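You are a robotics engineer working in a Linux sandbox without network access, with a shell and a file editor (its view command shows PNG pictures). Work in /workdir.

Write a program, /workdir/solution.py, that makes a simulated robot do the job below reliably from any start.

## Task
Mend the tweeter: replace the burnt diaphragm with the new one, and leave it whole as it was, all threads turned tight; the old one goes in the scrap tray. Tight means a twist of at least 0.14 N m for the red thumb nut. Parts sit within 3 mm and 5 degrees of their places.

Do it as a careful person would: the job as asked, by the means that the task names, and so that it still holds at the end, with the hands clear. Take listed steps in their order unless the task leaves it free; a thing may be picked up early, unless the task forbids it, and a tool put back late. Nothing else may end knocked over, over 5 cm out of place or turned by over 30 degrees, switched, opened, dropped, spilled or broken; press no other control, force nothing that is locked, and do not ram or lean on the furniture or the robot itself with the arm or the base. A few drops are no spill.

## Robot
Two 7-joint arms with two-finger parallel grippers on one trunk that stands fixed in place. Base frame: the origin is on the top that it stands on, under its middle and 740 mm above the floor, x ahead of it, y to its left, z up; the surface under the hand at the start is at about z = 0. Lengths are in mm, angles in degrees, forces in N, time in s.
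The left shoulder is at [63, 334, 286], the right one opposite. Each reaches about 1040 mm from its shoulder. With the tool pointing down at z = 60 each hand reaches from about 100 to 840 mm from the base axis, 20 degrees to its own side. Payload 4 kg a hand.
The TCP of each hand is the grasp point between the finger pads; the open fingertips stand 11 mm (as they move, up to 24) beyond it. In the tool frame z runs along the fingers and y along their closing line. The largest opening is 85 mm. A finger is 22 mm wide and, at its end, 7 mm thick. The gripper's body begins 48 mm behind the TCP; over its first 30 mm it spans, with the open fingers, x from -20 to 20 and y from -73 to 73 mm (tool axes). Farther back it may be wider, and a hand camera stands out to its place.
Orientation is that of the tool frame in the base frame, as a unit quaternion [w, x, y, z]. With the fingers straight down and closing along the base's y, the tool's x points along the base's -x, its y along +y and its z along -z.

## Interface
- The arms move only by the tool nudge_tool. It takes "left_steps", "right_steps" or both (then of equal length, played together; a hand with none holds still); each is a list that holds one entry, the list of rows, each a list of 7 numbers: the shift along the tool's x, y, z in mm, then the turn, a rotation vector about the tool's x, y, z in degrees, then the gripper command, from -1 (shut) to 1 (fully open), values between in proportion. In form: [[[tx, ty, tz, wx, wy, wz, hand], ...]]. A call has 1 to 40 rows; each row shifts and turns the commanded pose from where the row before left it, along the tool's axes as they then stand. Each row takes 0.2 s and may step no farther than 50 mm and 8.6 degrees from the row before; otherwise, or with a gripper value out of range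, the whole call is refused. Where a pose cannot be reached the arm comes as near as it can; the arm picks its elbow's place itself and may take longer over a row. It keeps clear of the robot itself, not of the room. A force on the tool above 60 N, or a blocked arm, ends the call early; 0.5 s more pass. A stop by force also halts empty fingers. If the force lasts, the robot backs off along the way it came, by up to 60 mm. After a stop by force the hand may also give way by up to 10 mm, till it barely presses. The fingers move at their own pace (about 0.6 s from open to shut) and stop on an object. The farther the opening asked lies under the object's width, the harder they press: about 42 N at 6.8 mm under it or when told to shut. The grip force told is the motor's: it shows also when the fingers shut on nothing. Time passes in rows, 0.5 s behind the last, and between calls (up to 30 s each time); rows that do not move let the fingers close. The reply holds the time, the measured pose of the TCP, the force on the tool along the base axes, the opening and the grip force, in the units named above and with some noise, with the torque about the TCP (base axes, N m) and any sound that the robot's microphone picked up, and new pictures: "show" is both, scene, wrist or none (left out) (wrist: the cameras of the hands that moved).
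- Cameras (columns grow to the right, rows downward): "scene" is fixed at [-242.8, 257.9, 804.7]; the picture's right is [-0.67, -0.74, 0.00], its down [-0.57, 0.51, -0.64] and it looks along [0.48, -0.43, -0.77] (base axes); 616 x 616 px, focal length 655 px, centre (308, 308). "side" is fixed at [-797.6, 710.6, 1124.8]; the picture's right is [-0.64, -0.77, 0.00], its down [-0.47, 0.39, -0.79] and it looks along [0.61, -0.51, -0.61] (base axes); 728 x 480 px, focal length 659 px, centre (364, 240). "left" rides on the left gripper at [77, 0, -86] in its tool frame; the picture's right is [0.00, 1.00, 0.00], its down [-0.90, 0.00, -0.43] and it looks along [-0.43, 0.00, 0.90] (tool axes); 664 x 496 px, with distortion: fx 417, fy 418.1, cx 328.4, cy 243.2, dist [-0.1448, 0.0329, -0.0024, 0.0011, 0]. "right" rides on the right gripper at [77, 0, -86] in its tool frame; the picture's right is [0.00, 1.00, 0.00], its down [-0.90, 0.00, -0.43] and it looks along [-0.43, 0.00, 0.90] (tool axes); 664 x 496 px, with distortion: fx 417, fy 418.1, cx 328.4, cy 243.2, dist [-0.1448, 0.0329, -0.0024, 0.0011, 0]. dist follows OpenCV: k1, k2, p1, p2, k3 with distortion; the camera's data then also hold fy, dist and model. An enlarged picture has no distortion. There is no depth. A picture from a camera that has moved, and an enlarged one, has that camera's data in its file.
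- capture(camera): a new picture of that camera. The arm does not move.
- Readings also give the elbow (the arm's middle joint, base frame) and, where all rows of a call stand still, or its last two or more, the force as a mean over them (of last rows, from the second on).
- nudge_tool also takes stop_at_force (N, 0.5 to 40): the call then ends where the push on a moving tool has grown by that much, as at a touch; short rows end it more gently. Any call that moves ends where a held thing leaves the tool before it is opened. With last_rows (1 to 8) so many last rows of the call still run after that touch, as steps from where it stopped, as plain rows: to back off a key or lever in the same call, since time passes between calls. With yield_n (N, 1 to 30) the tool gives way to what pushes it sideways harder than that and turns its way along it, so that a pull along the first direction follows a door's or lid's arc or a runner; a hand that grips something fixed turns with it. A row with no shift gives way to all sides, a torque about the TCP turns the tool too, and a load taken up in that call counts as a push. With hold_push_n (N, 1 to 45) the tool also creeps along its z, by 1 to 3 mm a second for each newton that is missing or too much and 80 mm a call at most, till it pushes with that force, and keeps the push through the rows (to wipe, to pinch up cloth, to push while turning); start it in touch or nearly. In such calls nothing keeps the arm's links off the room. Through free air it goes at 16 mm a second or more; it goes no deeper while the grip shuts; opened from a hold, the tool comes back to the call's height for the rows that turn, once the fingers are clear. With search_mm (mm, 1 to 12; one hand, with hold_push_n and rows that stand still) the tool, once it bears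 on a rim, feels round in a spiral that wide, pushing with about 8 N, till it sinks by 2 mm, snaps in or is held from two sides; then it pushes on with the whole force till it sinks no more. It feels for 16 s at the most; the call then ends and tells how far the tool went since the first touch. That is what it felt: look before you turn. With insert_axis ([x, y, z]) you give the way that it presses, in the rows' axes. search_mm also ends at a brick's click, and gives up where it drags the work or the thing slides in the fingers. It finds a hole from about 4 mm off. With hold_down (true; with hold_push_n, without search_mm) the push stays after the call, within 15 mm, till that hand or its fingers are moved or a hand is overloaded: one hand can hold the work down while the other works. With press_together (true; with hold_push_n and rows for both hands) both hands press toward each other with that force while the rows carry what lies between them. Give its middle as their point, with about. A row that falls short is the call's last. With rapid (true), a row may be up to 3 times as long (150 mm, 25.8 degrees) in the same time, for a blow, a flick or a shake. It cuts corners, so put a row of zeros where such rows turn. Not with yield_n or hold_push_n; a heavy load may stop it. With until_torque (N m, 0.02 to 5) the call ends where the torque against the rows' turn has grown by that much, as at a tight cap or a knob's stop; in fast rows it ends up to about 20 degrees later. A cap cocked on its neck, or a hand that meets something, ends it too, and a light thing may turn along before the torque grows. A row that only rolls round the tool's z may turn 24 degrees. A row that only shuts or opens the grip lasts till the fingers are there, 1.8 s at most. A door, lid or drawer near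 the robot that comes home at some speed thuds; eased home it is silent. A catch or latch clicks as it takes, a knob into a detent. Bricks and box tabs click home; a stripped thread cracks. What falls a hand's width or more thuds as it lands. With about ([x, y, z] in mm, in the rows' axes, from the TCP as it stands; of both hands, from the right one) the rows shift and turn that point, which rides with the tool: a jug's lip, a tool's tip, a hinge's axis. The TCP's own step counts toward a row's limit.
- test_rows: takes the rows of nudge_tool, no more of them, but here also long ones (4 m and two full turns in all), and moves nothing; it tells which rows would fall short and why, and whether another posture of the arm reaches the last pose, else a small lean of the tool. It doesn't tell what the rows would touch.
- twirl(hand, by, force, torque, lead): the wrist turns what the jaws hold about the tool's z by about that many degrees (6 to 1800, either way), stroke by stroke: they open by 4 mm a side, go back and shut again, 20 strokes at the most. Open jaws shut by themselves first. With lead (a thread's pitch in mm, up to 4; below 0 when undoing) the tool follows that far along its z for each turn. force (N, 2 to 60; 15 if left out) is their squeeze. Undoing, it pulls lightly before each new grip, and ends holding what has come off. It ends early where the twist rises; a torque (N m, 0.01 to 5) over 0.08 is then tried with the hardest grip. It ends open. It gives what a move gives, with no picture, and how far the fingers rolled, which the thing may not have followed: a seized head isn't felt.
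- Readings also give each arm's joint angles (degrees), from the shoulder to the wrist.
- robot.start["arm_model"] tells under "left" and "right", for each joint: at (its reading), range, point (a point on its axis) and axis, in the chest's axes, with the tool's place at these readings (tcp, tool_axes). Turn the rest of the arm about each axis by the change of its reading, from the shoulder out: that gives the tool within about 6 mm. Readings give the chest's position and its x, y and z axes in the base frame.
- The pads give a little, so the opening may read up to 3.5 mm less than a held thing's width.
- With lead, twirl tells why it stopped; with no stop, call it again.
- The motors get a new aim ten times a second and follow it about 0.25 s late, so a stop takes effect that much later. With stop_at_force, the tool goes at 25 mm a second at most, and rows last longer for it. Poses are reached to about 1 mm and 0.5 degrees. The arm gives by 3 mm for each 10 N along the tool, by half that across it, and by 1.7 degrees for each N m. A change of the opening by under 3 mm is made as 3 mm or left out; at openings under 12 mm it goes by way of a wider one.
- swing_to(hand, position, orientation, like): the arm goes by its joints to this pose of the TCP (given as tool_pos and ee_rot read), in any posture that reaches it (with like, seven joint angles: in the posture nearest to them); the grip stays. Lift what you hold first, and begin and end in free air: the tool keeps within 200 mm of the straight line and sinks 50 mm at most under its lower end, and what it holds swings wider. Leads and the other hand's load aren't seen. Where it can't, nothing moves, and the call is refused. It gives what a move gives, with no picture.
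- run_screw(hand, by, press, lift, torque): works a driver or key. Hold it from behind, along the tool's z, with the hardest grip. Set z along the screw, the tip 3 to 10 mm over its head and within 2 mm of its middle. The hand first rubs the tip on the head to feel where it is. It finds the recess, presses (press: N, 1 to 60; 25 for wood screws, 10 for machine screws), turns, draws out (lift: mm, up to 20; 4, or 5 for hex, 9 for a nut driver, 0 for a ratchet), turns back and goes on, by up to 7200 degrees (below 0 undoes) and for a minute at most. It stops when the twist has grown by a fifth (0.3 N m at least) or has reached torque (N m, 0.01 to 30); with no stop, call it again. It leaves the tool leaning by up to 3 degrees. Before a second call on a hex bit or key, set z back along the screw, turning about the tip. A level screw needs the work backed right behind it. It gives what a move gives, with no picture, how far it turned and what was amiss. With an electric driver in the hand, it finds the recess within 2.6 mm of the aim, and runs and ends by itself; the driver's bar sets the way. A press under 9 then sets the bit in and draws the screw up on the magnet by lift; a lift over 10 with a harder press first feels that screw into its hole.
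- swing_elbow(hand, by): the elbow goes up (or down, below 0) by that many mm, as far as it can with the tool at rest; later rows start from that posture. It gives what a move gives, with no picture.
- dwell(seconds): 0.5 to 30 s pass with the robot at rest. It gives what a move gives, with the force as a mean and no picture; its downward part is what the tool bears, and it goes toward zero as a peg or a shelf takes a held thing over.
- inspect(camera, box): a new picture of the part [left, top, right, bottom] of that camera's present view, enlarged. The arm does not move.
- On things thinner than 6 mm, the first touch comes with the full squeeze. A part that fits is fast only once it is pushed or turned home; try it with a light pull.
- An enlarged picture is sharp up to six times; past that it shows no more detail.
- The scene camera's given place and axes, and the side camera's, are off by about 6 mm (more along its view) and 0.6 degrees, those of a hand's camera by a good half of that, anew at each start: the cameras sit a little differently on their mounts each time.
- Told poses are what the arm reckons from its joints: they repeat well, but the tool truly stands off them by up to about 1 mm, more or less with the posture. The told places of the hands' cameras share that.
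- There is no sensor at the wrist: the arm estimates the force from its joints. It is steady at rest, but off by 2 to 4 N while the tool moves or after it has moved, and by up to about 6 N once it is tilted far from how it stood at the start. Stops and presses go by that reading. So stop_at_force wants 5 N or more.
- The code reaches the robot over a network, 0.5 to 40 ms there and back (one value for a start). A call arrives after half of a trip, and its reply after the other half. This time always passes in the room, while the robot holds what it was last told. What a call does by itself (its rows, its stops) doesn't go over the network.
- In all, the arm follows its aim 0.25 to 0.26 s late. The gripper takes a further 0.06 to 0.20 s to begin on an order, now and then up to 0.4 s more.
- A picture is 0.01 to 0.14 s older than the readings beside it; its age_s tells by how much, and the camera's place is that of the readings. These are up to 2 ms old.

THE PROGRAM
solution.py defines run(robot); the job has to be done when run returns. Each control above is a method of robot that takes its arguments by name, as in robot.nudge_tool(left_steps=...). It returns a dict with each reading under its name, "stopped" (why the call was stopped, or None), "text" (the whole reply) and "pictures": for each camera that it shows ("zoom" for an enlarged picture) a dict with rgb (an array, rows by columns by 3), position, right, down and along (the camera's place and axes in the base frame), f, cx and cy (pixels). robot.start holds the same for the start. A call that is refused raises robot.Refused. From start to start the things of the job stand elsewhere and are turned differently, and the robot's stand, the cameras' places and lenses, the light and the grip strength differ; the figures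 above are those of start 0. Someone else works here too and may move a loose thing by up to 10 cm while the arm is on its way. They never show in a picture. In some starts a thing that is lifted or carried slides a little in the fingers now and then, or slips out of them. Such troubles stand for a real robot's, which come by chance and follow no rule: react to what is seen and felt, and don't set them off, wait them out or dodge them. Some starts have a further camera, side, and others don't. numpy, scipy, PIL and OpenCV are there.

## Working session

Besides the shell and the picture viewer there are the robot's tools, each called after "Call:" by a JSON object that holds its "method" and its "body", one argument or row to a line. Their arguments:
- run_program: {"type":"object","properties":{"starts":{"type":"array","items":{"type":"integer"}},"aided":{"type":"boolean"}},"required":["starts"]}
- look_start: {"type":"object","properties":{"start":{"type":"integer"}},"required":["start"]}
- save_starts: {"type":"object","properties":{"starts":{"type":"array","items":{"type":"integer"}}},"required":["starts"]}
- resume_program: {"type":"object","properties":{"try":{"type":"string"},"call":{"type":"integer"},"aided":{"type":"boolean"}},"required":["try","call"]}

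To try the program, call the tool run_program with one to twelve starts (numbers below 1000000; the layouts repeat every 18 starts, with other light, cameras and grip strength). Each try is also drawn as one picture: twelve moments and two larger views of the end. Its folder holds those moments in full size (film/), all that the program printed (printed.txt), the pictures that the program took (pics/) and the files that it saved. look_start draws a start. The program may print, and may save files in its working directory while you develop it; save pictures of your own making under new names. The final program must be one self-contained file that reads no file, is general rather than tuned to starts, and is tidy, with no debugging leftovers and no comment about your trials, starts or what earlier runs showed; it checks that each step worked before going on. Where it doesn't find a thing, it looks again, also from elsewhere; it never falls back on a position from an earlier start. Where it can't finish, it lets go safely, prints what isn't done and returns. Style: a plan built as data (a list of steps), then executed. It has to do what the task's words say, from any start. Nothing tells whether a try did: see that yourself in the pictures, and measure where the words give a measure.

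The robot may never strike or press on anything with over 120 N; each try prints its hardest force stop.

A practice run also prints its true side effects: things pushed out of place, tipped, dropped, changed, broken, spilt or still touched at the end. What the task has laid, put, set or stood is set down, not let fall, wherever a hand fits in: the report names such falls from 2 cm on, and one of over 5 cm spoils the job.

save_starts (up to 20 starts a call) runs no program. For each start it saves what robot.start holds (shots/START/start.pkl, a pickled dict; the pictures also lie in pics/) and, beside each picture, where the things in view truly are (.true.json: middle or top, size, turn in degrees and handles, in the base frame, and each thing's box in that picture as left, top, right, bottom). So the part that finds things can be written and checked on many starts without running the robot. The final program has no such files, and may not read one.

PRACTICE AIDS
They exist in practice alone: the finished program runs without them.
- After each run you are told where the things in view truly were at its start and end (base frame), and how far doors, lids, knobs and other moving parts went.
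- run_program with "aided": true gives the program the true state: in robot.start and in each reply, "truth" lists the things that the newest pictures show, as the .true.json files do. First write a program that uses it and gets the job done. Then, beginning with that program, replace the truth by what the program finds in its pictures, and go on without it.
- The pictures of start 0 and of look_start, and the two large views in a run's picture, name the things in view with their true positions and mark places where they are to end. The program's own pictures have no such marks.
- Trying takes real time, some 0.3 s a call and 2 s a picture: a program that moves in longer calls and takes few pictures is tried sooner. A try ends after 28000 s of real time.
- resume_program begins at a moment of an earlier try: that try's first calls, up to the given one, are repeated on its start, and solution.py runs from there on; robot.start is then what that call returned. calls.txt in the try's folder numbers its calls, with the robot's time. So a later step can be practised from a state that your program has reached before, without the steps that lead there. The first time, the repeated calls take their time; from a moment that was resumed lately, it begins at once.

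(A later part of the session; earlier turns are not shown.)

View /workdir/runs/028_start252/film.png

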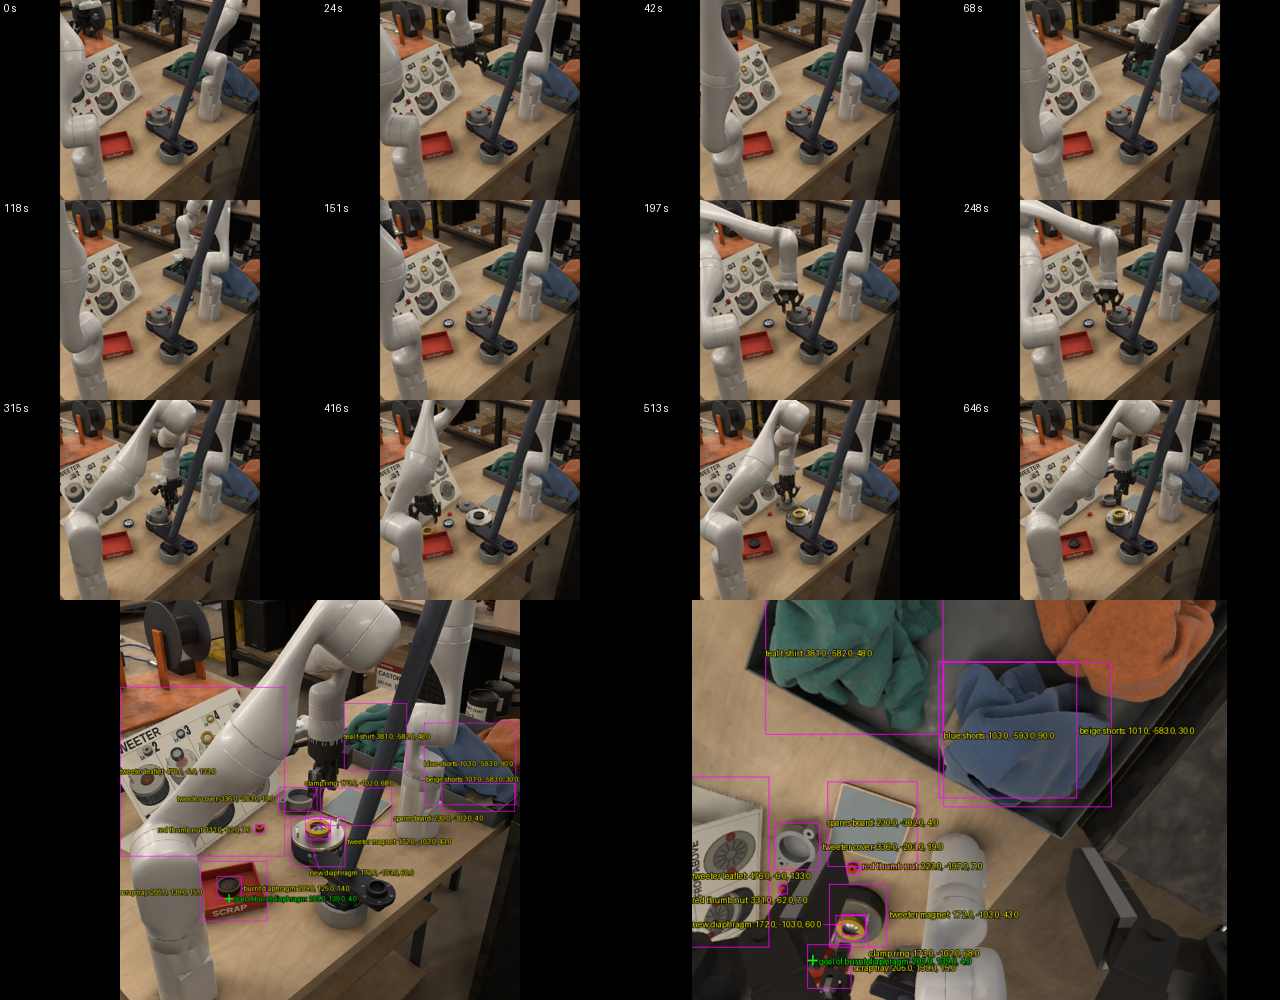

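```bash
cd /workdir; cat src/a_geom.py src/b_shapes.py src/f_bench.py
```

```text
"""Mend the tweeter: swap its burnt diaphragm for the new one and screw it together again.

Lengths are in mm, angles in degrees. A pose is a 4 x 4 matrix in the base frame; a part's own frame has
its origin in the middle of its underside and z along its axis.
"""
import contextlib
import itertools
import math
from collections import Counter, namedtuple
from dataclasses import dataclass

import cv2
import numpy as np
from scipy.optimize import least_squares
from scipy.spatial.transform import Rotation


class Trouble(Exception):
    """A step did not work out."""
    weight = 1  # how many of the step's attempts this uses up


class OutOfReach(Trouble):
    """The arm has no way to get there."""


class Missing(Trouble):
    """A search all over the table has not turned the thing up."""
    weight = 3


# ---------------------------------------------------------------- geometry

UP = np.array([0.0, 0.0, 1.0])


def turn(vector):
    return Rotation.from_rotvec(np.asarray(vector, float), degrees=True).as_matrix()


def pose(position=(0, 0, 0), axes=np.eye(3)):
    matrix = np.eye(4)
    matrix[:3, :3], matrix[:3, 3] = axes, position
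    return matrix


def upright(x, y, z=0.0, yaw=0.0):
    return pose((x, y, z), turn(UP * yaw))


def shifted(matrix, by):
    return pose(matrix[:3, 3] + by, matrix[:3, :3])


def inverse(matrix):
    return pose(-matrix[:3, :3].T @ matrix[:3, 3], matrix[:3, :3].T)


def apply(matrix, points):
    return np.asarray(points, float) @ matrix[:3, :3].T + matrix[:3, 3]


def unit(vector):
    return vector / (np.linalg.norm(vector, axis=-1, keepdims=True) + 1e-12)


def wrap(angle, period=360.0):
    return (angle + period / 2) % period - period / 2


def bearing(vector):
    return math.degrees(math.atan2(vector[1], vector[0]))


def heading(angle):
    return np.array([math.cos(math.radians(angle)), math.sin(math.radians(angle)), 0.0])


def between(a, b):
    """The angle between two vectors."""
    return math.degrees(math.atan2(np.linalg.norm(np.cross(a, b)), a @ b))


def apart(a, b):
    """The horizontal distance between two poses."""
    return float(np.linalg.norm(a[:2, 3] - b[:2, 3]))


def tilt_vector(axis):
    """The shortest turn that takes the vertical to the given axis."""
    hinge = np.cross(UP, axis)
    angle = math.degrees(math.atan2(np.linalg.norm(hinge), axis[2]))
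    return angle * (unit(hinge) if np.linalg.norm(hinge) > 1e-9 else heading(0))


def tilt(matrix):
    return float(np.linalg.norm(tilt_vector(matrix[:3, 2])))


def yaw_of(matrix):
    return bearing(turn(-tilt_vector(matrix[:3, 2])) @ matrix[:3, 0])


def levelled(matrix, z):
    return upright(*matrix[:2, 3], z, yaw_of(matrix))


# ---------------------------------------------------------------- the parts

STUD_RADIUS = 49.0
STUD_TIP = 86.0
PLATE = 56.0


class Shape:
    """A solid made of columns; each is its x offset and its layers (bottom, top, inner radius, outer radius)."""

    def __init__(self, colour, *columns):
        self.colour, self.columns = colour, columns
        self.layers = np.array([(x, *layer) for x, layers in columns for layer in layers], float)
        self.height = self.layers[:, 2].max()
        self.radius = (abs(self.layers[:, 0]) + self.layers[:, 4]).max()
        self.round = not self.layers[:, 0].any()
        corners = Counter((x, z, r) for x, z0, z1, r0, r1 in self.layers for z in (z0, z1) for r in (r0, r1) if r)
        points, tangents = [], []
        for x, z, r in (corner for corner, count in corners.items() if count % 2):
            angles = np.linspace(0, 2 * np.pi, int(np.clip(4 * r, 24, 100)), endpoint=False)
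            points.append(np.c_[x + r * np.cos(angles), r * np.sin(angles), np.full_like(angles, z)])
            tangents.append(np.c_[-np.sin(angles), np.cos(angles), np.zeros_like(angles)])
        self.rims, self.rim_tangents = np.vstack(points), np.vstack(tangents)

    def columns_at(self, x, z):
        return [(x + dx, [(z + z0, z + z1, *radii) for z0, z1, *radii in layers]) for dx, layers in self.columns]

    def contains(self, points, depth):
        """Which of the points, in its own frame, lie at least that deep in this solid."""
        x, z0, z1, inner, outer = self.layers.T[:, :, None]
        radii = np.hypot(points[:, 0] - x, points[:, 1])
        return ((points[:, 2] > z0) & (points[:, 2] < z1 - depth)
                & (radii < outer - depth) & ((radii > inner + depth) | (inner == 0))).any(0)

    def hides(self, points, eye):
        """Which of the points lie behind this solid as seen from the eye; all in its own frame."""
        rays = eye - points
        rays[abs(rays[:, 2]) < 1e-6, 2] = 1e-6
        hidden = np.zeros(len(points), bool)
        for x, z0, z1, inner, outer in self.layers:
            ends = np.sort((np.array([[z0 + 0.05], [z1 - 0.05]]) - points[:, 2]) / rays[:, 2], axis=0).clip(0, 1)
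            start, way = points[:, :2] - (x, 0), rays[:, :2]
            nearest = np.clip(-(start * way).sum(1) / ((way * way).sum(1) + 1e-9), *ends)
            radii = [np.linalg.norm(start + way * at[:, None], axis=1) for at in (nearest, *ends)]
            hidden |= (ends[1] > ends[0]) & (radii[0] < outer - 0.05) & (np.maximum(*radii[1:]) > inner + 0.05)
        return hidden

    def outline(self, eye):
        """Points on the edges that show from the eye, and the edges' directions there."""
        points, tangents = [self.rims], [self.rim_tangents]
        for x, z0, z1, _, outer in self.layers:
            sight = eye[:2] - (x, 0)
            if np.linalg.norm(sight) > outer:
                spread = math.degrees(math.acos(outer / np.linalg.norm(sight)))
                heights = np.arange(z0 + 0.75, z1, 1.5)[:, None] * UP
                for side in (-spread, spread):
                    points.append((x, 0, 0) + outer * heading(bearing(sight) + side) + heights)
                    tangents.append(np.tile(UP, (len(heights), 1)))
        points, tangents = np.vstack(points), np.vstack(tangents)
        shown = ~self.hides(points, eye)
        return points[shown], tangents[shown]


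EAR = [(0, 22, 3.5, 10.5)]
STUD = [(PLATE, STUD_TIP - 2, 0, 3), (STUD_TIP - 2, STUD_TIP, 0, 1.9)]
STUDS = [(STUD_RADIUS, STUD), (-STUD_RADIUS, STUD)]
FRAME = [(0, 7, 21, 22), (7, 13.3, 0, 25), (13.3, 17, 21, 25)]

NUT = Shape("red", (0, [(0, 3, 3.3, 7), (3, 13, 3.3, 10.7)]))
RING = Shape("yellow", (0, [(0, 5, 25.5, 29), (5, 11, 18, 29)]))
NEW_DIAPHRAGM = Shape("blue or copper", (0, FRAME + [(13.3, 13.6, 0, 19.1)]))
OLD_DIAPHRAGM = Shape("dark", (0, FRAME))
COVER = Shape("grey", (0, [(0, 21, 0, 40), (21, 37, 0, 12.6)]), (STUD_RADIUS, EAR), (-STUD_RADIUS, EAR))
MAGNET = Shape("any", (0, [(8, 50, 0, 61), (50, 55.5, 24.5, 60)]), *STUDS)
POLE = Shape("any", (0, [(50, 55.5, 24.5, 60)]), (0, [(50, 55.6, 0, 20.6)]))

DIAPHRAGM_SEAT, RING_SEAT, COVER_SEAT, NUT_SEAT = 49.0, 61.0, 56.0, 78.0
NUT_PAIR = Shape("red", *NUT.columns_at(STUD_RADIUS, NUT_SEAT), *NUT.columns_at(-STUD_RADIUS, NUT_SEAT))


@dataclass(eq=False)
class Part:
    name: str
    shape: Shape
    width: float  # across the jaws
    grip_height: float  # of the fingertips over its underside
    seat: tuple  # x and z in the tweeter's frame
    mate: Shape  # what it goes onto, in the tweeter's frame
    engagement: float  # how far it must rise from its seat to be free
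    match: float  # the least share of its edges that a picture of it shows
    seated: bool = True
    lost: bool = False  # its pose is only a hint of where to look
    doubted: bool = False  # it has been missed in its seat once
    attempted: bool = False  # putting it on has been begun
    balked: tuple = ()  # the tool's axes at which the fingers did not get down to it where it lies
    side: float = 0.0  # the hand's azimuth in its own frame when it was taken from its seat
    pose: np.ndarray = None

    @property
    def opening(self):
        """Of the jaws as they come down round it."""
        return self.width + (12 if self.shape is NUT else 16)

    @property
    def heights(self):
        return apply(self.pose, self.shape.rims)[:, 2]

    @property
    def middle(self):
        return apply(self.pose, UP * self.shape.height / 2)


def make_nut(name, x):
    mate = Shape("any", (x, [(COVER_SEAT, NUT_SEAT, *EAR[0][2:])]), (x, STUD))
    return Part(name, NUT, 22, 4, (x, NUT_SEAT), mate, 8, 0.6)


def make_parts():
    in_place = Shape("blue", *NEW_DIAPHRAGM.columns_at(0, DIAPHRAGM_SEAT))
    top_plate = Shape("any", (0, [(50, 55.5, 0, 60)]), *STUDS)
    return {part.name: part for part in (
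        make_nut("first nut", STUD_RADIUS),
        make_nut("second nut", -STUD_RADIUS),
        Part("cover", COVER, 26, 27, (0, COVER_SEAT), top_plate, 30, 0.52),
        Part("clamp ring", RING, 58, 2.2, (0, RING_SEAT), in_place, 7, 0.6),
        Part("burnt diaphragm", OLD_DIAPHRAGM, 50, 9.7, (0, DIAPHRAGM_SEAT), POLE, 11, 0.4),
        Part("new diaphragm", NEW_DIAPHRAGM, 50, 9.7, (0, DIAPHRAGM_SEAT), POLE, 11, 0.55, False, True),
    )}


# ---------------------------------------------------------------- the bench

TALLEST = 270.0


def distance_in(mask):
    """How far each cell lies inside the mask."""
    return cv2.distanceTransform(mask.astype(np.uint8), cv2.DIST_L2, 5).clip(0, 1000) * CELL


def grown(heights, by):
    return cv2.dilate(heights, band(0, by).astype(np.uint8))


class Bench:
    """What is known of the table top and of the things on it. Ground not seen as bare counts as tall."""

    def __init__(self, shoulders):
        self.parts = make_parts()
        self.tweeter = self.tray = None
        self.tweeter_lost = False
        self.bare = np.zeros(CELLS.shape[:2], bool)
        self.low = np.zeros(CELLS.shape[:2], bool)
        self.robot = np.zeros(CELLS.shape[:2], np.float32)
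        for middle, radius, height in [((0, 0), 80, 125), ((0, 0), 40, 900)] + [(s, 65, 900) for s in shoulders]:
            self.robot[within(middle, radius)] = height

    def add(self, view, point, reach):
        """Note the ground that the view shows round the point."""
        near = within(point, reach)
        self.bare |= near & (from_above(view, "table", 0) > 0.5)
        self.low |= near & (from_above(view, "slate", 8) > 0.5)

    def seat_of(self, part):
        return self.tweeter @ upright(part.seat[0], 0, part.seat[1])

    def put_tweeter(self, place):
        """Note where the tweeter stands, and with it all that sits on it."""
        old, self.tweeter, self.tweeter_lost = self.tweeter, levelled(place, 0), False
        for part in self.parts.values():
            if part.seated:
                part.pose = self.seat_of(part) if old is None else self.tweeter @ inverse(old) @ part.pose

    def assembly(self):
        seated = [part for part in self.parts.values() if part.seated]
        return Shape("any", *MAGNET.columns, *(c for part in seated for c in part.shape.columns_at(*part.seat)))

    def solids(self, but=()):
        """The (shape, pose) pairs of the magnet and of the parts whose place is known."""
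        parts = [(p.shape, p.pose) for p in self.parts.values() if p.pose is not None and not p.lost and p not in but]
        return parts + ([] if self.tweeter is None else [(MAGNET, self.tweeter)])

    def screened(self, point, eye):
        """How much of what lies closely round the point the magnet hides from the eye."""
        if self.tweeter is None:
            return 0.0
        back = inverse(self.tweeter)
        return MAGNET.hides(apply(back, point + grid(10, 10)), apply(back, eye)).mean()

    def tray_edge(self):
        """How far each cell lies outside the tray."""
        local = (CELLS - self.tray[:2, 3]) @ self.tray[:2, :2]
        return (abs(local) - TRAY_SIZE[:2] / 2).max(-1)

    def ground(self):
        """The cells that bear nothing tall: the broad stretches of table seen so far, with the things known on them."""
        for shape, place in self.solids():
            self.low |= within(place[:2, 3], shape.radius + (35 if shape is MAGNET else 15))
        if self.tray is not None:
            self.low |= self.tray_edge() < 15
        seen = (self.bare | self.low).astype(np.uint8)
        for operation, radius in ((cv2.MORPH_CLOSE, 4.5), (cv2.MORPH_OPEN, 13)):
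            seen = cv2.morphologyEx(seen, operation, band(0, radius).astype(np.uint8))
        _, labels, sizes, _ = cv2.connectedComponentsWithStats(seen)
        return (labels > 0) & (sizes[labels, cv2.CC_STAT_AREA] > (220 / CELL) ** 2)

    def heights(self, but=()):
        return np.maximum(np.clip(3 * (distance_in(~self.ground()) - 6), 0, TALLEST), self.known_heights(but))

    def known_heights(self, but=()):
        heights = np.zeros(CELLS.shape[:2], np.float32)
        if self.tray is not None:
            edge = self.tray_edge()
            heights[edge < 0] = np.where(edge[edge < 0] > -6, TRAY_SIZE[2], 4)
        for shape, place in self.solids(but):
            slope = math.sin(math.radians(tilt(place)))
            for x, z0, z1, _, outer in shape.layers:
                ends = apply(place, [(x, 0, z0), (x, 0, z1)])
                spot = within(ends.mean(0), outer + slope * (z1 - z0) / 2)
                heights[spot] = np.maximum(heights[spot], ends[:, 2].max() + slope * outer)
        if self.tweeter_lost:
            heights = np.maximum(heights, 95 * within(self.tweeter[:2, 3], MAGNET.radius + 100))
        return heights

    def crowding(self, but=()):
        """A function that tells how badly some points run into, or come close to, what stands on the table."""
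        tight = np.maximum(self.heights(but), self.robot)
        loose = [grown(tight, by) for by in (5, 14)]

        def crowding(points):
            cells, total = cell_of(points), 0.0
            for heights, weight in zip([tight] + loose, (8.0, 2.0, 0.6)):
                depths = np.clip(heights[cells] + 0.5 - points[:, 2], 0, 30)
                total += weight * (depths.max() + 0.05 * depths.sum())
            return total
        return crowding

    def free_spots(self, room, but=()):
        """Bare spots with that much room round them, the handiest first."""
        clear = cv2.morphologyEx(self.bare.astype(np.uint8), cv2.MORPH_CLOSE, np.ones((3, 3))) > 0
        space = distance_in(clear & (self.heights(but) + grown(self.robot, 90) == 0))
        margin = np.minimum(distance_in(self.ground()), 110)
        distance = np.linalg.norm(CELLS - self.tweeter[:2, 3], axis=-1)
        cost = distance - 0.8 * margin + 6 * np.maximum(room + 12 - space, 0)
        fits = (space >= room)[::3, ::3]
        return CELLS[::3, ::3][fits][np.argsort(cost[::3, ::3][fits])]
```

```bash
cd /workdir; sed -n 1,290p src/g_job.py
```

```text
# ---------------------------------------------------------------- moving, looking, picking and placing

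HOVER = 45.0
AHEAD = np.array([350.0, 0.0, 0.0])
WORK_AREA = 430.0  # searches keep this near the tweeter, away from the furniture round the table
FAR_VIEW, NEAR_VIEW = (440,), (185, 260, 340, 420)  # the camera's distances, the best first
LEAST_LEAN, MOST_LEAN = -32.0, 66.0
SEAT_PLAY, SEAT_DEPTH = 6.0, 2.8  # how far aside and above its seat a seated part may seem; one not home stands 5 high
THREAD = 6.0 * 360  # the turn that takes a nut from its seat to the end of its stud; the pitch is 1 mm


class Worker:
    """The robot's basic skills. One arm works at a time while the other is parked."""

    def __init__(self, robot):
        self.robot = robot
        self.arms = [Arm(robot, "left"), Arm(robot, "right")]
        self.arm = self.main = None
        self.bench = Bench([arm.shoulder for arm in self.arms])
        self.parts = self.bench.parts
        self.swapped = False

    def arm_for(self, point):
        return min(self.arms, key=lambda arm: abs(np.linalg.norm((point - arm.shoulder)[:2]) - 430))

    def other(self, arm):
        return self.arms[arm is self.arms[0]]

    def arm_to_visit(self, point):
        """The main arm, unless the point is too far for it or too close by the other arm."""
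        own, others = (np.linalg.norm((point - arm.shoulder)[:2]) for arm in (self.main, self.other(self.main)))
        return self.main if own < others or (own < 790 and others > 170) else self.other(self.main)

    def arm_to_take(self, part):
        """The arm for the place where the part lies, unless the other one has a much better way to grasp it."""
        if part.seated:
            return self.main
        usual = self.arm_to_visit(part.middle)
        best = min(self.arms, key=lambda arm: 120 * (arm is not usual) + min(
            self.costs(arm, self.grasps(arm, part), part.opening, HOVER, [part])))
        return self.other(best) if self.swapped else best

    def use(self, arm, point):
        """Park the other arm, turned farther aside if the work lies close by it."""
        if arm is not self.arm:
            idle = self.other(arm)
            aside = 60 if np.linalg.norm((point - idle.shoulder)[:2]) < 380 else 25
            for each, azimuth, z in ((idle, -idle.sign * aside, 450), (arm, arm.sign * 25, 380)):
                each.opening = WIDEST
                goal = pose((*(each.shoulder + 300 * heading(azimuth))[:2], z), tool_axes(azimuth))
                if each is self.arm:
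                    inward = each.sign * 25
                    self.travel(pose((*(each.shoulder + 330 * heading(inward))[:2], 345), tool_axes(inward)))
                each.rise(max(0.0, 345 - each.aim[2, 3]))
                each.swing_to(goal)
            self.arm = arm
            if self.main and not arm.calibrated:
                whole = all(part.seated for part in self.parts.values() if part.shape is NUT)
                self.calibrate_on(self.bench.tweeter, NUT_PAIR if whole else self.bench.assembly())

    def calibrate_on(self, place, shape):
        """Look at the tweeter from several sides, which tells its place and the camera's true mounting."""
        arm, sightings = self.arm, []
        for twists in (None, (0,), (100, 80, 60), (-100, -80, -60)):
            top = apply(place, UP * shape.height)
            try:
                if twists:
                    self.face(top, NEAR_VIEW, twists)
                else:
                    self.overview(top)
            except OutOfReach:
                continue
            view = arm.zoom(top, 76)
            shifts = layered(grid(11, 1), unit(view.eye - top), np.arange(-12, 13, 4))
            place = sweep(shape, place, [view], shifts, range(-8, 9, 2) if not sightings else (-1, 0, 1))
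            place, match = refine(shape, place, [view], (5, 5, 8, 0.5, 0.5, 3))
            sightings.append((view, place))
            arm.fix, place, miss = calibrate(sightings)
            if match < 0.5 or miss > 6:
                arm.fix = np.zeros(6)
                return False
            if not self.main:
                self.bench.put_tweeter(place)
            self.bench.add(arm.look(), top, 450)
        arm.calibrated = len(sightings) > 2
        return arm.calibrated

    def costs(self, arm, options, opening, hover, but):
        """How unhandy each of the (tool pose, cost) options is, by the arm's reach and by the room for the hand."""
        crowding, points = self.bench.crowding(but), hand_points(opening)
        costs = []
        for tool, own in options:
            twist, strain = abs(arm.twist(tool)), max(arm.strain(tool), arm.strain(shifted(tool, UP * hover)))
            costs.append(own + 4 * strain + 0.06 * twist + 2 * max(0.0, twist - 125) + crowding(apply(tool, points)))
        return costs

    def route(self, goal, *beyond):
        """Poses that lead to the goal, just high enough to clear what stands on the way; None if there are none."""
        arm = self.arm
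        points, heights = arm.body(), self.bench.heights()
        fingers = points[:, 2] > -50
        floor = np.maximum(grown(heights, 15) + 10, HOVER - 3)
        for bow in (0, 50, 110):
            path, lifts = arm.path(goal, bow), []
            for tool in path:
                world = apply(tool, points)
                needed = np.where(fingers, floor[cell_of(world)], heights[cell_of(world)]) - world[:, 2]
                lifts.append(max(0.0, min(needed.max(), TALLEST + 50 - tool[2, 3])))
            lifts = [max(lifts[max(k - 1, 0):k + 2]) for k in range(len(lifts))]
            poses = [shifted(tool, UP * lift) for tool, lift in zip(path, lifts)]
            poses = poses[0 if lifts[0] else 1:] + ([goal] if lifts[-1] else [])
            if arm.reaches(*poses, *beyond):
                return poses
        return None

    def choose(self, options, opening, hover=0.0, but=()):
        """The handiest option that the arm can get to, and the route to where it hovers over it."""
        costs = self.costs(self.arm, options, opening, hover, but)
        tools = [options[k][0] for k in np.argsort(costs) if costs[k] < min(costs) + 100]
        for rank in (0, 1, 2, 3, 5, 7, 10, 14, 20, 28, 40):
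            route = rank < len(tools) and self.route(shifted(tools[rank], UP * hover), tools[rank])
            if route:
                return tools[rank], route
        raise OutOfReach(f"the {self.arm.side} arm finds no way there")

    def approach(self, options, opening, hover=0.0, but=()):
        tool, route = self.choose(options, opening, hover, but)
        self.arm.move(*route)
        return tool

    def travel(self, goal):
        self.approach([(goal, 0)], self.arm.opening)

    def face(self, point, distances, twists=range(-120, 121, 20), lean=0.0, first=None):
        """Aim the hand's camera at the point, from another side than the first view."""
        arm, options = self.arm, []
        outward = arm.outward(point)
        for distance, twist, slant in itertools.product(distances, twists, (0, 12, -12, 24, -24)):
            axes = tool_axes(outward + twist, lean, turn(heading(outward - 90) * slant) @ UP)
            tool = pose(point - axes @ apply(arm.mount, distance * unit(np.array([0, -0.08, 1]))), axes)
            eye = (tool @ arm.mount)[:3, 3]
            parallax = 90 if first is None else between(first.eye - point, eye - point)
            options.append((tool, 0.3 * distance + 0.4 * abs(slant) + 2 * max(0.0, 32 - parallax)
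                            + 200 * self.bench.screened(point, eye)))
        if not arm.held:
            arm.opening = WIDEST
        self.approach(options, arm.opening)

    def overview(self, point):
        self.face(np.array([*point[:2], 0.0]), FAR_VIEW, lean=25)
        return self.arm.look()

    def two_views(self, point, radius):
        """Close pictures of the point from two sides, from higher up if something tall stands by it."""
        distances = NEAR_VIEW[2:] if self.bench.heights()[within(point, 50)].max() > 120 else NEAR_VIEW
        self.face(point, distances)
        first = self.arm.zoom(point, radius)
        self.face(point, distances, first=first)
        return [first, self.arm.zoom(point, radius)]

    def fixed_views(self):
        cameras = [name for name in ("scene", "side") if name in self.robot.start["pictures"]]
        pictures = [self.robot.capture(camera=name)["pictures"][name] for name in cameras]
        return [View(picture, gains=white_balance(picture)) for picture in pictures]

    def search(self, spot, hint):
        """Yield the poses that spot sees: from over the hint, then where the fixed cameras point, then all round."""
        bench, tried = self.bench, []
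        centre = AHEAD if bench.tweeter is None else bench.tweeter[:3, 3]
        middle = centre if hint is None else hint

        def at_hand(point):
            near = np.linalg.norm((point - centre)[:2]) < WORK_AREA
            return near and point[0] > 60 and not bench.robot[cell_of(point)]

        def likeliest(views):
            sightings = [sighting for view in views for sighting in spot(view) if at_hand(sighting[1][:3, 3])]
            sightings.sort(key=lambda sighting: 0.002 * min(apart(sighting[1], pose(middle)), 200) - sighting[0])
            return [place for _, place in sightings[:4]]

        def lookouts():
            if hint is not None:
                yield hint
            yield from (place[:3, 3] for place in likeliest(self.fixed_views()))
            yield from (middle + reach * heading(angle + reach) for reach in (130, 300) for angle in range(0, 360, 72))

        for point in filter(at_hand, lookouts()):
            try:
                view = self.overview(point)
            except OutOfReach:
                continue
            for place in likeliest([view]):
                if sum(apart(place, other) < 15 for other in tried) < 2:
                    tried.append(place)
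                    bench.add(view, place[:3, 3], 240)
                    yield place

    def find_tweeter_again(self):
        bench, shape, old = self.bench, self.bench.assembly(), self.bench.tweeter
        self.use(self.main, old[:3, 3])
        for place in self.search(spot_magnet, old[:3, 3]):
            bench.put_tweeter(upright(*place[:2, 3], 0, yaw_of(old)))
            views = self.two_views(apply(place, UP * PLATE), 85)
            place = sweep(shape, bench.tweeter, views, grid(14, 0.8))
            place = sweep(shape, place, views, grid(1.6, 0.8), np.arange(-180, 180, 1.5))
            place, match = refine(shape, place, views, (3, 3, 0.5, 0, 0, 3))
            bench.put_tweeter(place if match > 0.42 else old)
            if match > 0.42:
                return
            bench.tweeter_lost = True
        bench.tweeter_lost = False
        raise Missing("the tweeter is nowhere to be seen")

    def find_tray(self, hint=None):
        for place in self.search(spot_tray, hint):
            self.bench.tray = place
            return
        raise Missing("the scrap tray is nowhere to be seen")

    def spotter(self, part):
        """A function that spots the part in a view, and no like part that is known to lie elsewhere."""
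        twins = [other.pose for other in self.parts.values() if other is not part and other.shape is part.shape
                 and not other.lost]

        def spot(view):
            ground = self.bench.ground()
            sightings = spot_part(view, part.shape, 0, ground) + [
                sighting for sighting in spot_part(view, part.shape, PLATE + 10, ground)
                if apart(sighting[1], self.bench.tweeter) < MAGNET.radius + 10]
            sights = [(twin[:3, 3], view.project(apply(twin, UP * 8))) for twin in twins]
            return [(score, place) for score, place in sightings
                    if all(np.linalg.norm(view.project(apply(place, UP * 8)) - pixel) > 12 * view.scale(at)
                           for at, pixel in sights)]
        return spot

    def examine(self, part, near):
        """Work out from two sides how the part lies near that point, if it does."""
        bench, seat = self.bench, self.bench.seat_of(part)
        point = np.array([*near[:2], min(bench.known_heights([part])[cell_of(near)], 80) + 8])
        views = self.two_views(point, part.shape.radius + 38)
        place, match = fit_lying(part.shape, point, seat, views, bench.solids(but=[part]))
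        if match < 0.85 * part.match:
            return False
        if not part.shape.round and place[:3, 0] @ part.pose[:3, 0] < 0:  # its two ends look alike
            place = place @ upright(0, 0, 0, 180)
        highest, steepest = (8, 15) if part.shape is NUT else (SEAT_DEPTH, 4)
        sunk = -SEAT_DEPTH < place[2, 3] - seat[2, 3] < highest
        part.seated = sunk and apart(place, seat) < SEAT_PLAY and tilt(place) < steepest
        part.pose, part.lost = place, False
        if part.seated or tilt(place) < 4:
            part.pose = levelled(place, 0 if part.heights.min() < 2 else place[2, 3])
        return True

    def find(self, part):
        """Look for the part, first where it was last known to be."""
        bench, hint = self.bench, None if part.pose is None else part.middle
        if bench.tweeter_lost:
            self.find_tweeter_again()
        spotted = (place[:3, 3] for place in self.search(self.spotter(part), hint))
        for point in itertools.chain(() if hint is None else (hint,), spotted):
            with contextlib.suppress(OutOfReach):
                self.use(self.arm_to_visit(point), point)
                if self.examine(part, point):
                    return
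        raise Missing(f"the {part.name} is nowhere to be seen")

    def measure(self, part, reach=9.0):
        """Fit the part where it is believed to lie, from where the hand is. Returns None if it isn't there."""
        view = self.arm.zoom(part.middle, part.shape.radius + reach + 6)
        others = self.bench.solids(but=[part])
        if shown_share(part.shape, part.pose, [view], others)[1] < 0.35:
            return part.pose
        yaws = (0,) if part.shape.round else range(-6, 7, 2)
        place = sweep(part.shape, part.pose, [view], grid(reach, 0.6), yaws, others)
        place, match = refine(part.shape, place, [view], (3, 3, 0.1, 0.1, 0.1, 3), others=others)
        least = part.match * (1 if tilt(place) < 45 else 0.72)  # an underside shows fewer edges
        return place if match >= least else None

    def grasps(self, arm, part):
        """The (tool pose, cost) options for taking the part as it lies."""
        axis, slant = part.pose[:3, 2], tilt(part.pose)
        outward, yaw = arm.outward(part.middle), yaw_of(part.pose)
        azimuths, leans, up = outward + np.arange(-135, 136, 15), (0, 8, -8, 16, -16, 24, -24, 32), UP
        low = apply(part.pose, UP * part.grip_height)
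        if slant > 60 and part.shape is COVER:
            raise Trouble("the cover lies with its knob out of reach")
        if slant < 45 or part.shape is COVER:
            up = axis
```

```bash
cd /workdir; sed -n 290,534p src/g_job.py
```

```text
            up = axis
            if not part.shape.round:
                azimuths = (yaw + 90, yaw - 90)
            elif part.seated:
                studs = yaw_of(self.bench.tweeter)
                azimuths = (outward,) if part.shape is NUT else (studs, studs + 180)
        else:
            low = np.array([*part.middle[:2], max(part.heights.min() + 2.5, part.middle[2] - 12)])
            if slant < 160:
                azimuths = (bearing(axis), bearing(axis) + 180)
            leans = (LEAST_LEAN, -24, -16, -8, 0, 8, 16)
        options = []
        for azimuth in azimuths:
            reverses = not (part.seated or part.shape.round) and abs(wrap(azimuth - yaw - part.side)) > 90
            for lean in (0,) if part.seated else leans:
                axes = tool_axes(azimuth, lean, up)
                pad = low + up * 11 * (math.cos(math.radians(lean)) + abs(math.sin(math.radians(lean))))
                tool = pose(pad - axes[:, 2] * (fingertip(part.width) - 11), axes)
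                held_lean = math.degrees(math.atan2(axis @ axes[:, 0], -axis @ axes[:, 2]))
                beyond = max(0.0, held_lean - MOST_LEAN, LEAST_LEAN - held_lean)
                failures = sum(np.linalg.norm(axes - failed) < 0.3 for failed in part.balked)
                options.append((tool, 1.5 * (abs(lean) if up is axis else beyond) + 45 * failures + 30 * reverses))
        return options

    def reach_for(self, part):
        """Bring the open fingers round the part, after a last look at it."""
        bench = self.bench
        for _ in range(5):
            if bench.tweeter_lost:
                self.find_tweeter_again()
            if part.lost:
                self.find(part)
            self.use(self.arm_to_take(part), part.middle)
            arm = self.arm
            arm.opening = part.opening
            tool = self.approach(self.grasps(arm, part), part.opening, HOVER, but=[part])
            place = self.measure(part)
            if place is not None and (part.seated or apart(place, part.pose) < 7):
                break
            self.doubt(part)
        else:
            raise Trouble(f"the {part.name} can't be made out")
        if part.seated:
            spin = 0 if part.shape.round else wrap(yaw_of(place) - yaw_of(bench.tweeter), 180)
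            bench.put_tweeter(shifted(bench.tweeter @ upright(0, 0, 0, spin), place[:3, 3] - part.pose[:3, 3]))
        part.pose = place
        options = [option for option, _ in self.grasps(arm, part)]
        tool = min(options, key=lambda option: np.linalg.norm((option - tool)[:3, :3]))
        if arm.move(shifted(tool, UP * 7), step=5, touch=8) or arm.steer(tool, step=3.5, touch=8):
            if arm.pose[2, 3] > tool[2, 3] + 2.5:
                part.balked += () if part.seated else (tool[:3, :3],)
                self.doubt(part)
                raise Trouble(f"the fingers met something on their way to the {part.name}")
        return tool

    def doubt(self, part):
        """Note that the part has to be looked for, or at first the tweeter that it should sit on."""
        part.doubted = part.seated and not part.doubted
        self.bench.tweeter_lost |= part.doubted
        part.seated, part.lost = part.doubted, not part.doubted

    def close_on(self, part, squeeze=7.0):
        self.arm.set_jaws(part.width - squeeze)
        if not part.width - 3.5 < self.arm.gap < part.width + 2.5:
            self.doubt(part)
            raise Trouble(f"the jaws did not close on the {part.name}")

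    def hold(self, part):
        """Note that the part now goes with the hand; the jaws have centred and squared it."""
        arm = self.arm
        grip = inverse(arm.pose) @ part.pose
        middle = apply(grip, UP * part.shape.height / 2) * (1, 0, 1)
        axis = unit(grip[:3, 2] * (1, 0, 1))
        axes = turn(np.degrees(np.cross(grip[:3, 2], axis))) @ grip[:3, :3]
        arm.held, arm.grip = part, pose(middle - axis * part.shape.height / 2, axes)
        if part.seated:
            part.side = azimuth_of(arm.pose) - yaw_of(part.pose)
        part.seated, part.balked = False, ()

    def pulls_free(self):
        """Pull on the gripped nut till it either follows or is felt to hold, and tell whether it followed."""
        arm = self.arm
        start, height = arm.aim, arm.pose[2, 3]
        for pull in (4, 6, 8):
            arm.move(pose((*start[:2, 3], height + pull), start[:3, :3]))
            followed, holds = arm.pose[2, 3] - height, arm.load > 4.5
            if followed > (3 if holds else 1.5):
                return True
            if holds:
                break
        arm.move(start)
        return False

    def stroke_ends(self, tool):
        """The least and the most twist of the wrist at that pose over a nut."""
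        ends = -self.arm.free_roll(tool, 1), self.arm.free_roll(tool, -1)
        if ends[1] - ends[0] < 60:
            raise Trouble("the wrist has no room to turn the nut")
        return ends

    def regrip(self, nut, twist):
        self.arm.set_jaws(nut.width + 8)
        self.arm.roll(self.arm.twist(self.arm.aim) - twist)
        self.close_on(nut)

    def wind_off(self, nut, tool):
        """Undo the nut stroke by stroke, and end with it between the fingers."""
        arm = self.arm
        arm.move(tool)
        least, most = self.stroke_ends(tool)
        self.close_on(nut, squeeze=nut.width)
        turned = 360 * (nut.pose[2, 3] - NUT_SEAT)
        while turned < 2 * THREAD:
            angle = most - arm.twist(arm.aim)
            if turned < THREAD:
                angle = min(angle, THREAD + 90 - turned)
            rise = np.clip(THREAD - turned, 0, angle) / 360
            arm.roll(-angle, rise)
            turned += angle
            nut.pose = shifted(nut.pose, UP * rise)
            height = arm.pose[2, 3]
            if turned > THREAD - 250 and self.pulls_free():
                nut.pose = shifted(nut.pose, UP * (arm.pose[2, 3] - height))
                return
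            self.regrip(nut, least)
        raise Trouble(f"the {nut.name} doesn't come off")

    def pick(self, part):
        tool = self.reach_for(part)
        if part.seated and part.shape is NUT:
            self.wind_off(part, tool)
        else:
            self.close_on(part)
        rise = part.engagement + 6 if part.seated else 10
        self.hold(part)
        self.arm.rise(rise, step=8)

    def check_grip(self):
        """See how the part now lies between the fingers."""
        arm, part = self.arm, self.arm.held
        place, match = fit_held(part.shape, part.pose, arm.zoom(part.middle, part.shape.radius + 10), arm.pose[:3, :3])
        if match < 0.85 * part.match:
            raise Trouble(f"the {part.name} can't be made out between the fingers")
        arm.grip, part.pose = inverse(arm.pose) @ place, place

    def lower(self, tool, beyond=4.0):
        """Sink straight down to that pose and on till something bears. Returns how far above the pose that was."""
        arm = self.arm
        if not arm.move(shifted(arm.aim, UP * (tool[2, 3] - beyond - arm.pose[2, 3])), step=2, touch=5):
            return -math.inf
        return arm.pose[2, 3] - tool[2, 3]

    def let_go(self):
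        arm, part = self.arm, self.arm.held
        arm.held = None
        arm.set_jaws(part.width + 12)
        arm.rise(HOVER, step=15)
        return part

    def set_down(self, options, support):
        """Lower the held part by the handiest of the options, and let go once it rests."""
        arm, part = self.arm, self.arm.held
        tool = self.approach(options, part.width + 12, HOVER - 2, but=[part])
        aslant = max(tilt(part.pose), between(tool[:3, 2], -UP)) > 20  # then an edge or a finger may bear first
        touched = arm.move(shifted(tool, UP * 8), step=5, touch=9 if aslant else 6)
        early = arm.pose[2, 3] - tool[2, 3] if touched else self.lower(tool, beyond=9)
        if not -8 < early < (24 if aslant else 14):
            self.bench.bare[within(part.middle, part.shape.radius)] = False
            arm.rise(HOVER)
            raise Trouble(f"the {part.name} found no rest there")
        self.let_go()
        self.swapped = False
        place = None
        if tilt(part.pose) < 20 and abs(early) < 3:
            part.pose = levelled(part.pose, support)
            place = self.measure(part, reach=14)
        part.pose, part.lost = part.pose if place is None else place, place is None

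    def spots(self, part, margin, arms, stretch=0.0):
        """The bare spots in the arms' reach that leave that margin round the part, the handiest first."""
        spots = self.bench.free_spots(part.shape.radius + margin, but=[part])
        for arm in arms:
            spots = spots[abs(np.linalg.norm(spots - arm.shoulder[:2], axis=1) - 465) < 175 + stretch]
        return spots

    def spots_for(self, part, leaning):
        """Where to put the part. A spot is kept for the bulky cover; on a crowded table less room has to do."""
        cover, arms = self.parts["cover"], (self.arm, self.main)
        margin = 34 if leaning else 20 if part.shape is NUT else 14
        kept = self.spots(cover, 16, [self.main])[:1] if cover.seated and not cover.attempted else []
        for share_of_margin, stretch in ((1, 0), (0.7, 25), (0.4, 50), (0.15, 90)):
            spots = self.spots(part, share_of_margin * margin, arms, stretch)
            if leaning and not stretch:
                spots = spots[np.linalg.norm(spots - self.bench.tweeter[:2, 3], axis=1)
                              > MAGNET.radius + part.shape.radius + margin + 18]
            for spot in kept if stretch < 50 else []:
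                spots = spots[np.linalg.norm(spots - spot, axis=1) > COVER.radius + part.shape.radius + 20]
            if len(spots):
                break
        return spots

    def set_aside(self, share_of_lean=1.0):
        """Put the held part on a bare spot, upright or as near to that as the wrist allows."""
        arm, part = self.arm, self.arm.held
        wanted = arm.held_lean()
        lean = share_of_lean * next((float(np.clip(angle, LEAST_LEAN, MOST_LEAN)) for angle, slack in (
            (wanted, 28), (wanted - math.copysign(90, wanted), 6), (wrap(wanted + 180), 30))
            if LEAST_LEAN - slack <= angle <= MOST_LEAN + slack), 0.0)
        leaning = abs(lean) > 20 or abs(wanted) > 45
        spots = self.spots_for(part, leaning)
        if not len(spots):
            self.bench.add(self.overview(self.bench.tweeter[:3, 3]), self.bench.tweeter[:3, 3], 450)
            raise Trouble(f"no room to put the {part.name} down")
        points = [np.array([*spot, 0]) for spot in (spots[:300:10] if leaning else spots[:40:4])]
        twists = range(-40, 41, 20) if leaning else range(-120, 121, 20)
        if abs(wanted - lean + 90) < 30:  # with its top toward the arm it could not be stood up afterwards
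            twists = (-115, -100, -85, 85, 100, 115)
        self.set_down([(arm.carrying(point, tool_axes(arm.outward(point) + twist, lean)), 0.3 * rank)
                       for rank, point in enumerate(points) for twist in twists], 0)

    def recover(self, trouble):
        """After trouble: put down what is held, open the fingers and draw back."""
        arm = self.arm
        if arm is None:
            return
        self.swapped ^= isinstance(trouble, OutOfReach) and not arm.held
        for share_of_lean in (1, 1, 0.5, 0):
            try:
                if arm.held:
                    arm.rise(max(0.0, min(arm.held.engagement, 100 - arm.held.pose[2, 3])), step=8)
                    self.set_aside(share_of_lean)
                else:
                    arm.set_jaws(max(arm.opening, arm.gap + 10))
                    arm.rise(max(0.0, min(HOVER, 160 - arm.aim[2, 3])), step=15)
                return
            except Trouble as further:
                print(f"  {further}")

    def give_up(self):
        """Lower what is still held till it bears, and let go of it."""
        arm = self.arm
        if arm and arm.held:
            with contextlib.suppress(Trouble):
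                arm.rise(-arm.held.heights.min() - 8, step=5, touch=5)
                self.let_go()
```

```bash
cd /workdir; cat src/h_steps.py
```

```text
# ---------------------------------------------------------------- the steps of the repair

TIGHT = 0.28  # N m, twice the least that counts as tight


class Repair(Worker):
    """The steps. Each may be run again after trouble, and goes on from how things then stand."""

    def find_tweeter(self):
        sightings = [sighting for view in self.fixed_views() for sighting in spot_tweeter(view)]
        hint = max(sightings, key=lambda sighting: sighting[0])[1][:3, 3] if sightings else None
        self.use(self.arm_for(AHEAD if hint is None else hint), AHEAD if hint is None else hint)
        for place in self.search(spot_tweeter, hint):
            self.use(self.arm_for(place[:3, 3]), place[:3, 3])
            if self.calibrate_on(place, NUT_PAIR):
                self.main = self.arm
                return
        raise Missing("the tweeter is nowhere to be seen")

    def bring_near(self, name):
        """Find the part, and hand it on by way of the table if only the other arm can take it."""
        part = self.parts[name]
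        if part.lost:
            self.find(part)
        if self.arm_to_take(part) is not self.main:
            self.pick(part)
            self.set_aside()

    def take_off(self, name):
        """End with the part on the table, out of the way of the work on the tweeter."""
        part = self.parts[name]
        for _ in range(4):
            if part.lost:
                self.find(part)
            if apart(part.pose, self.bench.tweeter) > MAGNET.radius and part.heights.max() < 50:
                return
            self.pick(part)
            self.set_aside()
        raise Trouble(f"the {name} is still on the tweeter")

    def in_tray(self, part):
        return self.bench.tray_edge()[cell_of(part.middle)] < -20 and part.middle[2] < TRAY_SIZE[2] + 5

    def scrap(self, name):
        part, bench = self.parts[name], self.bench
        if part.lost:
            self.find(part)
            self.find_tray(bench.tray[:3, 3])
        if self.in_tray(part):
            return
        self.pick(part)
        arm = self.arm
        for _ in range(3):
            outward, level = arm.outward(bench.tray[:3, 3]), wrap(arm.held_lean(), 180)
            options = [(arm.carrying(apply(bench.tray, (x, y, 4)), tool_axes(outward + twist, lean)),
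                        min(abs(lean - level), 40) + 0.3 * math.hypot(x, y))
                       for x in (-24, -12, 0, 12, 24) for y in (-12, 0, 12) for twist in range(-90, 91, 15)
                       for lean in range(-24, 17, 8)]
            tool = self.approach(options, part.width + 12, HOVER - 2, but=[part])
            sightings = spot_tray(arm.look())
            if not sightings:
                self.set_aside()
                self.find_tray(bench.tray[:3, 3])
                raise Trouble("the scrap tray had been moved")
            seen = sightings[0][1]
            if apart(bench.tray, seen) <= 9 and abs(wrap(yaw_of(seen) - yaw_of(bench.tray), 180)) <= 12:
                break
            bench.tray = seen
        self.set_down([(tool, 0)], 4)
        if part.lost:
            self.find(part)
        if not self.in_tray(part):
            raise Trouble(f"the {name} is not in the tray")

    def pick_upright(self, part):
        """End with the part held level in the main hand, by way of the table if it lies awkwardly."""
        for _ in range(6):
            self.pick(part)
            if self.arm is self.main and abs(self.arm.held_lean()) < 5:
                return
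            self.set_aside()
        raise Trouble(f"the {part.name} won't stand upright")

    def line_up(self, part, azimuth, z):
        """Look past the held part at what it goes onto. Returns the tool's pose for the part's underside at z there."""
        arm, bench = self.arm, self.bench

        def goal():
            held = pose(axes=arm.level_axes(azimuth)) @ arm.grip
            askew = 0 if part.shape.round else yaw_of(bench.tweeter) - yaw_of(held)
            return arm.carrying(np.array([*bench.seat_of(part)[:2, 3], z]), arm.level_axes(azimuth + wrap(askew, 180)))

        back, rise = {NUT: (4, 30), COVER: (22, 44)}.get(part.shape, (48, 48))
        self.travel(shifted(goal(), UP * rise - back * heading(azimuth)))
        self.check_grip()
        if between(arm.grip[:3, 2], -UP) > 10:
            raise Trouble(f"the {part.name} has turned between the fingers")
        view = arm.zoom(apply(bench.seat_of(part), UP * 5), {NUT: 22, COVER: 66}.get(part.shape, 42))
        others, spin = [(part.shape, part.pose)], 0 if part.shape.round else 3
        place = sweep(part.mate, bench.tweeter, [view], grid(10, 0.5), np.arange(-2 * spin, 2 * spin + 1), others)
        place, match = refine(part.mate, place, [view], (3, 3, 0.1, 0, 0, spin), others=others)
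        if match < 0.45:
            bench.tweeter_lost = True
            raise Trouble(f"the seat of the {part.name} is not where it was")
        bench.put_tweeter(place)
        return goal()

    def land(self, tool, engagement):
        """Come down on that pose in short steps, each aimed anew. Returns how far above it the part bears."""
        self.arm.move(pose((*tool[:2, 3], self.arm.aim[2, 3]), tool[:3, :3]))
        for above in (12, 7.5, 4.5, 2):
            if self.arm.steer(shifted(tool, UP * (engagement + above)), step=4, touch=6):
                return self.arm.pose[2, 3] - tool[2, 3]
        return self.lower(tool)

    def put_on(self, name, beneath=None):
        """Seat the part. A second attempt first sees that what lies beneath has not been knocked out of its seat."""
        part = self.parts[name]
        if beneath and part.attempted:
            self.take_off(name)
            self.put_on(beneath)
        part.attempted = True
        if not part.seated:
            self.pick_upright(part)
            arm, seat = self.arm, self.bench.seat_of(part)
            options = []
            for side in (0, 180):
                tool = arm.carrying(seat[:3, 3], tool_axes(yaw_of(seat) + side + (0 if part.shape.round else 90)))
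                reverses = not part.shape.round and (tool @ arm.grip)[:3, 0] @ seat[:3, 0] < 0
                options.append((tool, 30 * reverses))
            azimuth = azimuth_of(self.choose(options, part.width + 12, 60, but=[part])[0])
            for miss in ((0, 0), (1, 0), (-1, 0), (0, 1), (0, -1)):
                tool = self.line_up(part, azimuth, part.seat[1])
                early = self.land(tool @ pose((*miss, 0)), part.engagement)
                if early > 2 and part.shape is RING:  # it has little play, and no coil that rubbing would harm
                    arm.feel_in()
                    early = arm.pose[2, 3] - tool[2, 3]
                if abs(early) < SEAT_DEPTH:
                    break
                arm.move(shifted(arm.aim, UP * (tool[2, 3] + part.engagement + 8 - arm.aim[2, 3])), step=8)
            else:
                raise Trouble(f"the {name} doesn't go into its seat")
            self.let_go()
        self.check_seated(part)

    def check_seated(self, part):
        seat, others = self.bench.seat_of(part), self.bench.solids(but=[part])
        views = self.two_views(apply(seat, UP * part.shape.height), part.shape.radius + 8)
        place = sweep(part.shape, seat, views, layered(grid(SEAT_PLAY + 0.6, 0.6), UP, np.arange(-2, 7)), others=others)
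        place, match = refine(part.shape, place, views, (3, 3, 3, 5, 5, 0 if part.shape.round else 3), others=others)
        sunk = apart(place, seat) < SEAT_PLAY and abs(place[2, 3] - seat[2, 3]) < SEAT_DEPTH and tilt(place) < 3.5
        if sunk and match > 0.85 * part.match:
            part.pose, part.seated, part.lost = levelled(place, seat[2, 3]), True, False
            return
        part.pose, part.seated, part.lost = place, False, True
        raise Trouble(f"the {part.name} is not down in its seat")

    def start_thread(self, nut):
        """Set the nut on its stud and turn it till the thread holds."""
        self.pick_upright(nut)
        arm = self.arm
        top = np.array([*self.bench.seat_of(nut)[:2, 3], NUT_SEAT + THREAD / 360])
        tool = arm.carrying(top, tool_axes(arm.outward(top)))
        self.travel(shifted(tool, UP * 30))
        least, most = self.stroke_ends(tool)
        for miss in ((0, 0), (0.9, 0), (-0.9, 0), (0, 0.9), (0, -0.9)):
            tool = self.line_up(nut, arm.outward(top) + most, top[2])
            early = self.land(tool @ pose((*miss, 0)), 2)
            if abs(early) < 3.5:
                stud = upright(*nut.pose[:2, 3])
                start = pose((*arm.aim[:2, 3], tool[2, 3] - 1), arm.aim[:3, :3])
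                arm.move(*(stud @ upright(0, 0, -angle / 360, -angle) @ inverse(stud) @ start
                           for angle in np.linspace(0, most - least, math.ceil((most - least) / 7.9) + 1)))
                if not self.pulls_free():
                    self.let_go()
                    nut.pose = shifted(self.bench.seat_of(nut), UP * (THREAD - (most - least)) / 360)
                    nut.seated = True
                    return
            arm.rise(14, step=8)
        raise Trouble(f"the {nut.name} doesn't catch on its thread")

    def screw_on(self, name):
        nut = self.parts[name]
        if not nut.seated:
            self.start_thread(nut)
        tool, arm = self.reach_for(nut), self.arm
        if not nut.seated:
            raise Trouble(f"the {name} has come off its stud")
        least, most = self.stroke_ends(tool)
        while nut.pose[2, 3] > NUT_SEAT + 0.25:
            angle = min(most - least, 360 * (nut.pose[2, 3] - NUT_SEAT - 0.2))
            self.regrip(nut, max(least + angle, min(most, angle + 60)))
            arm.roll(angle, -angle / 360)
            nut.pose = shifted(nut.pose, -UP * angle / 360)
        stops = 0
        for _ in range(5):
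            reply = arm.twirl(by=400, force=20, torque=TIGHT, lead=1)
            stops = stops + 1 if "torque asked for" in reply["text"] else 0
            if stops == 2:
                break
            arm.move(shifted(arm.aim, UP * max(0.0, tool[2, 3] - THREAD / 360 - arm.aim[2, 3])))
        else:
            raise Trouble(f"the {name} doesn't come tight")
        arm.opening = nut.width + 12
        arm.rise(HOVER, step=15)
        self.check_seated(nut)

    def check_scrap(self, name):
        part = self.parts[name]
        self.find_tray(self.bench.tray[:3, 3])
        sightings = spot_part(self.arm.look(), part.shape, 4, self.bench.ground())
        if not any(self.bench.tray_edge()[cell_of(place[:3, 3])] < -20 for _, place in sightings):
            part.lost = True
            self.scrap(name)

    def draw_back(self):
        self.overview(self.bench.tweeter[:3, 3])


Step = namedtuple("Step", "title action arguments")

PLAN = [
    Step("find the tweeter", Repair.find_tweeter, ()),
    Step("find the scrap tray", Repair.find_tray, ()),
    Step("have the new diaphragm within reach", Repair.bring_near, ("new diaphragm",)),
    Step("take off the first nut", Repair.take_off, ("first nut",)),
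    Step("take off the second nut", Repair.take_off, ("second nut",)),
    Step("take off the cover", Repair.take_off, ("cover",)),
    Step("take off the clamp ring", Repair.take_off, ("clamp ring",)),
    Step("put the burnt diaphragm in the scrap tray", Repair.scrap, ("burnt diaphragm",)),
    Step("seat the new diaphragm", Repair.put_on, ("new diaphragm",)),
    Step("put the clamp ring back", Repair.put_on, ("clamp ring", "new diaphragm")),
    Step("put the cover back", Repair.put_on, ("cover", "clamp ring")),
    Step("screw the first nut tight", Repair.screw_on, ("first nut",)),
    Step("screw the second nut tight", Repair.screw_on, ("second nut",)),
    Step("see that the burnt diaphragm is still in the tray", Repair.check_scrap, ("burnt diaphragm",)),
    Step("draw the hand back", Repair.draw_back, ()),
]
ATTEMPTS = 6


def carry_out(repair, step):
    attempts = ATTEMPTS
    while attempts > 0:
        try:
            if repair.arm and repair.arm.held:
                raise Trouble(f"the {repair.arm.held.name} is still in the hand")
            step.action(repair, *step.arguments)
            return True
        except Trouble as trouble:
            print(f"  {trouble}")
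            repair.recover(trouble)
            attempts -= trouble.weight
    return False


def run(robot):
    repair = Repair(robot)
    for number, step in enumerate(PLAN):
        print(f"{number + 1}. {step.title}")
        if not carry_out(repair, step):
            repair.give_up()
            print("Not done: " + "; ".join(left.title for left in PLAN[number:]) + ".")
            return
    print("The tweeter is mended.")
```

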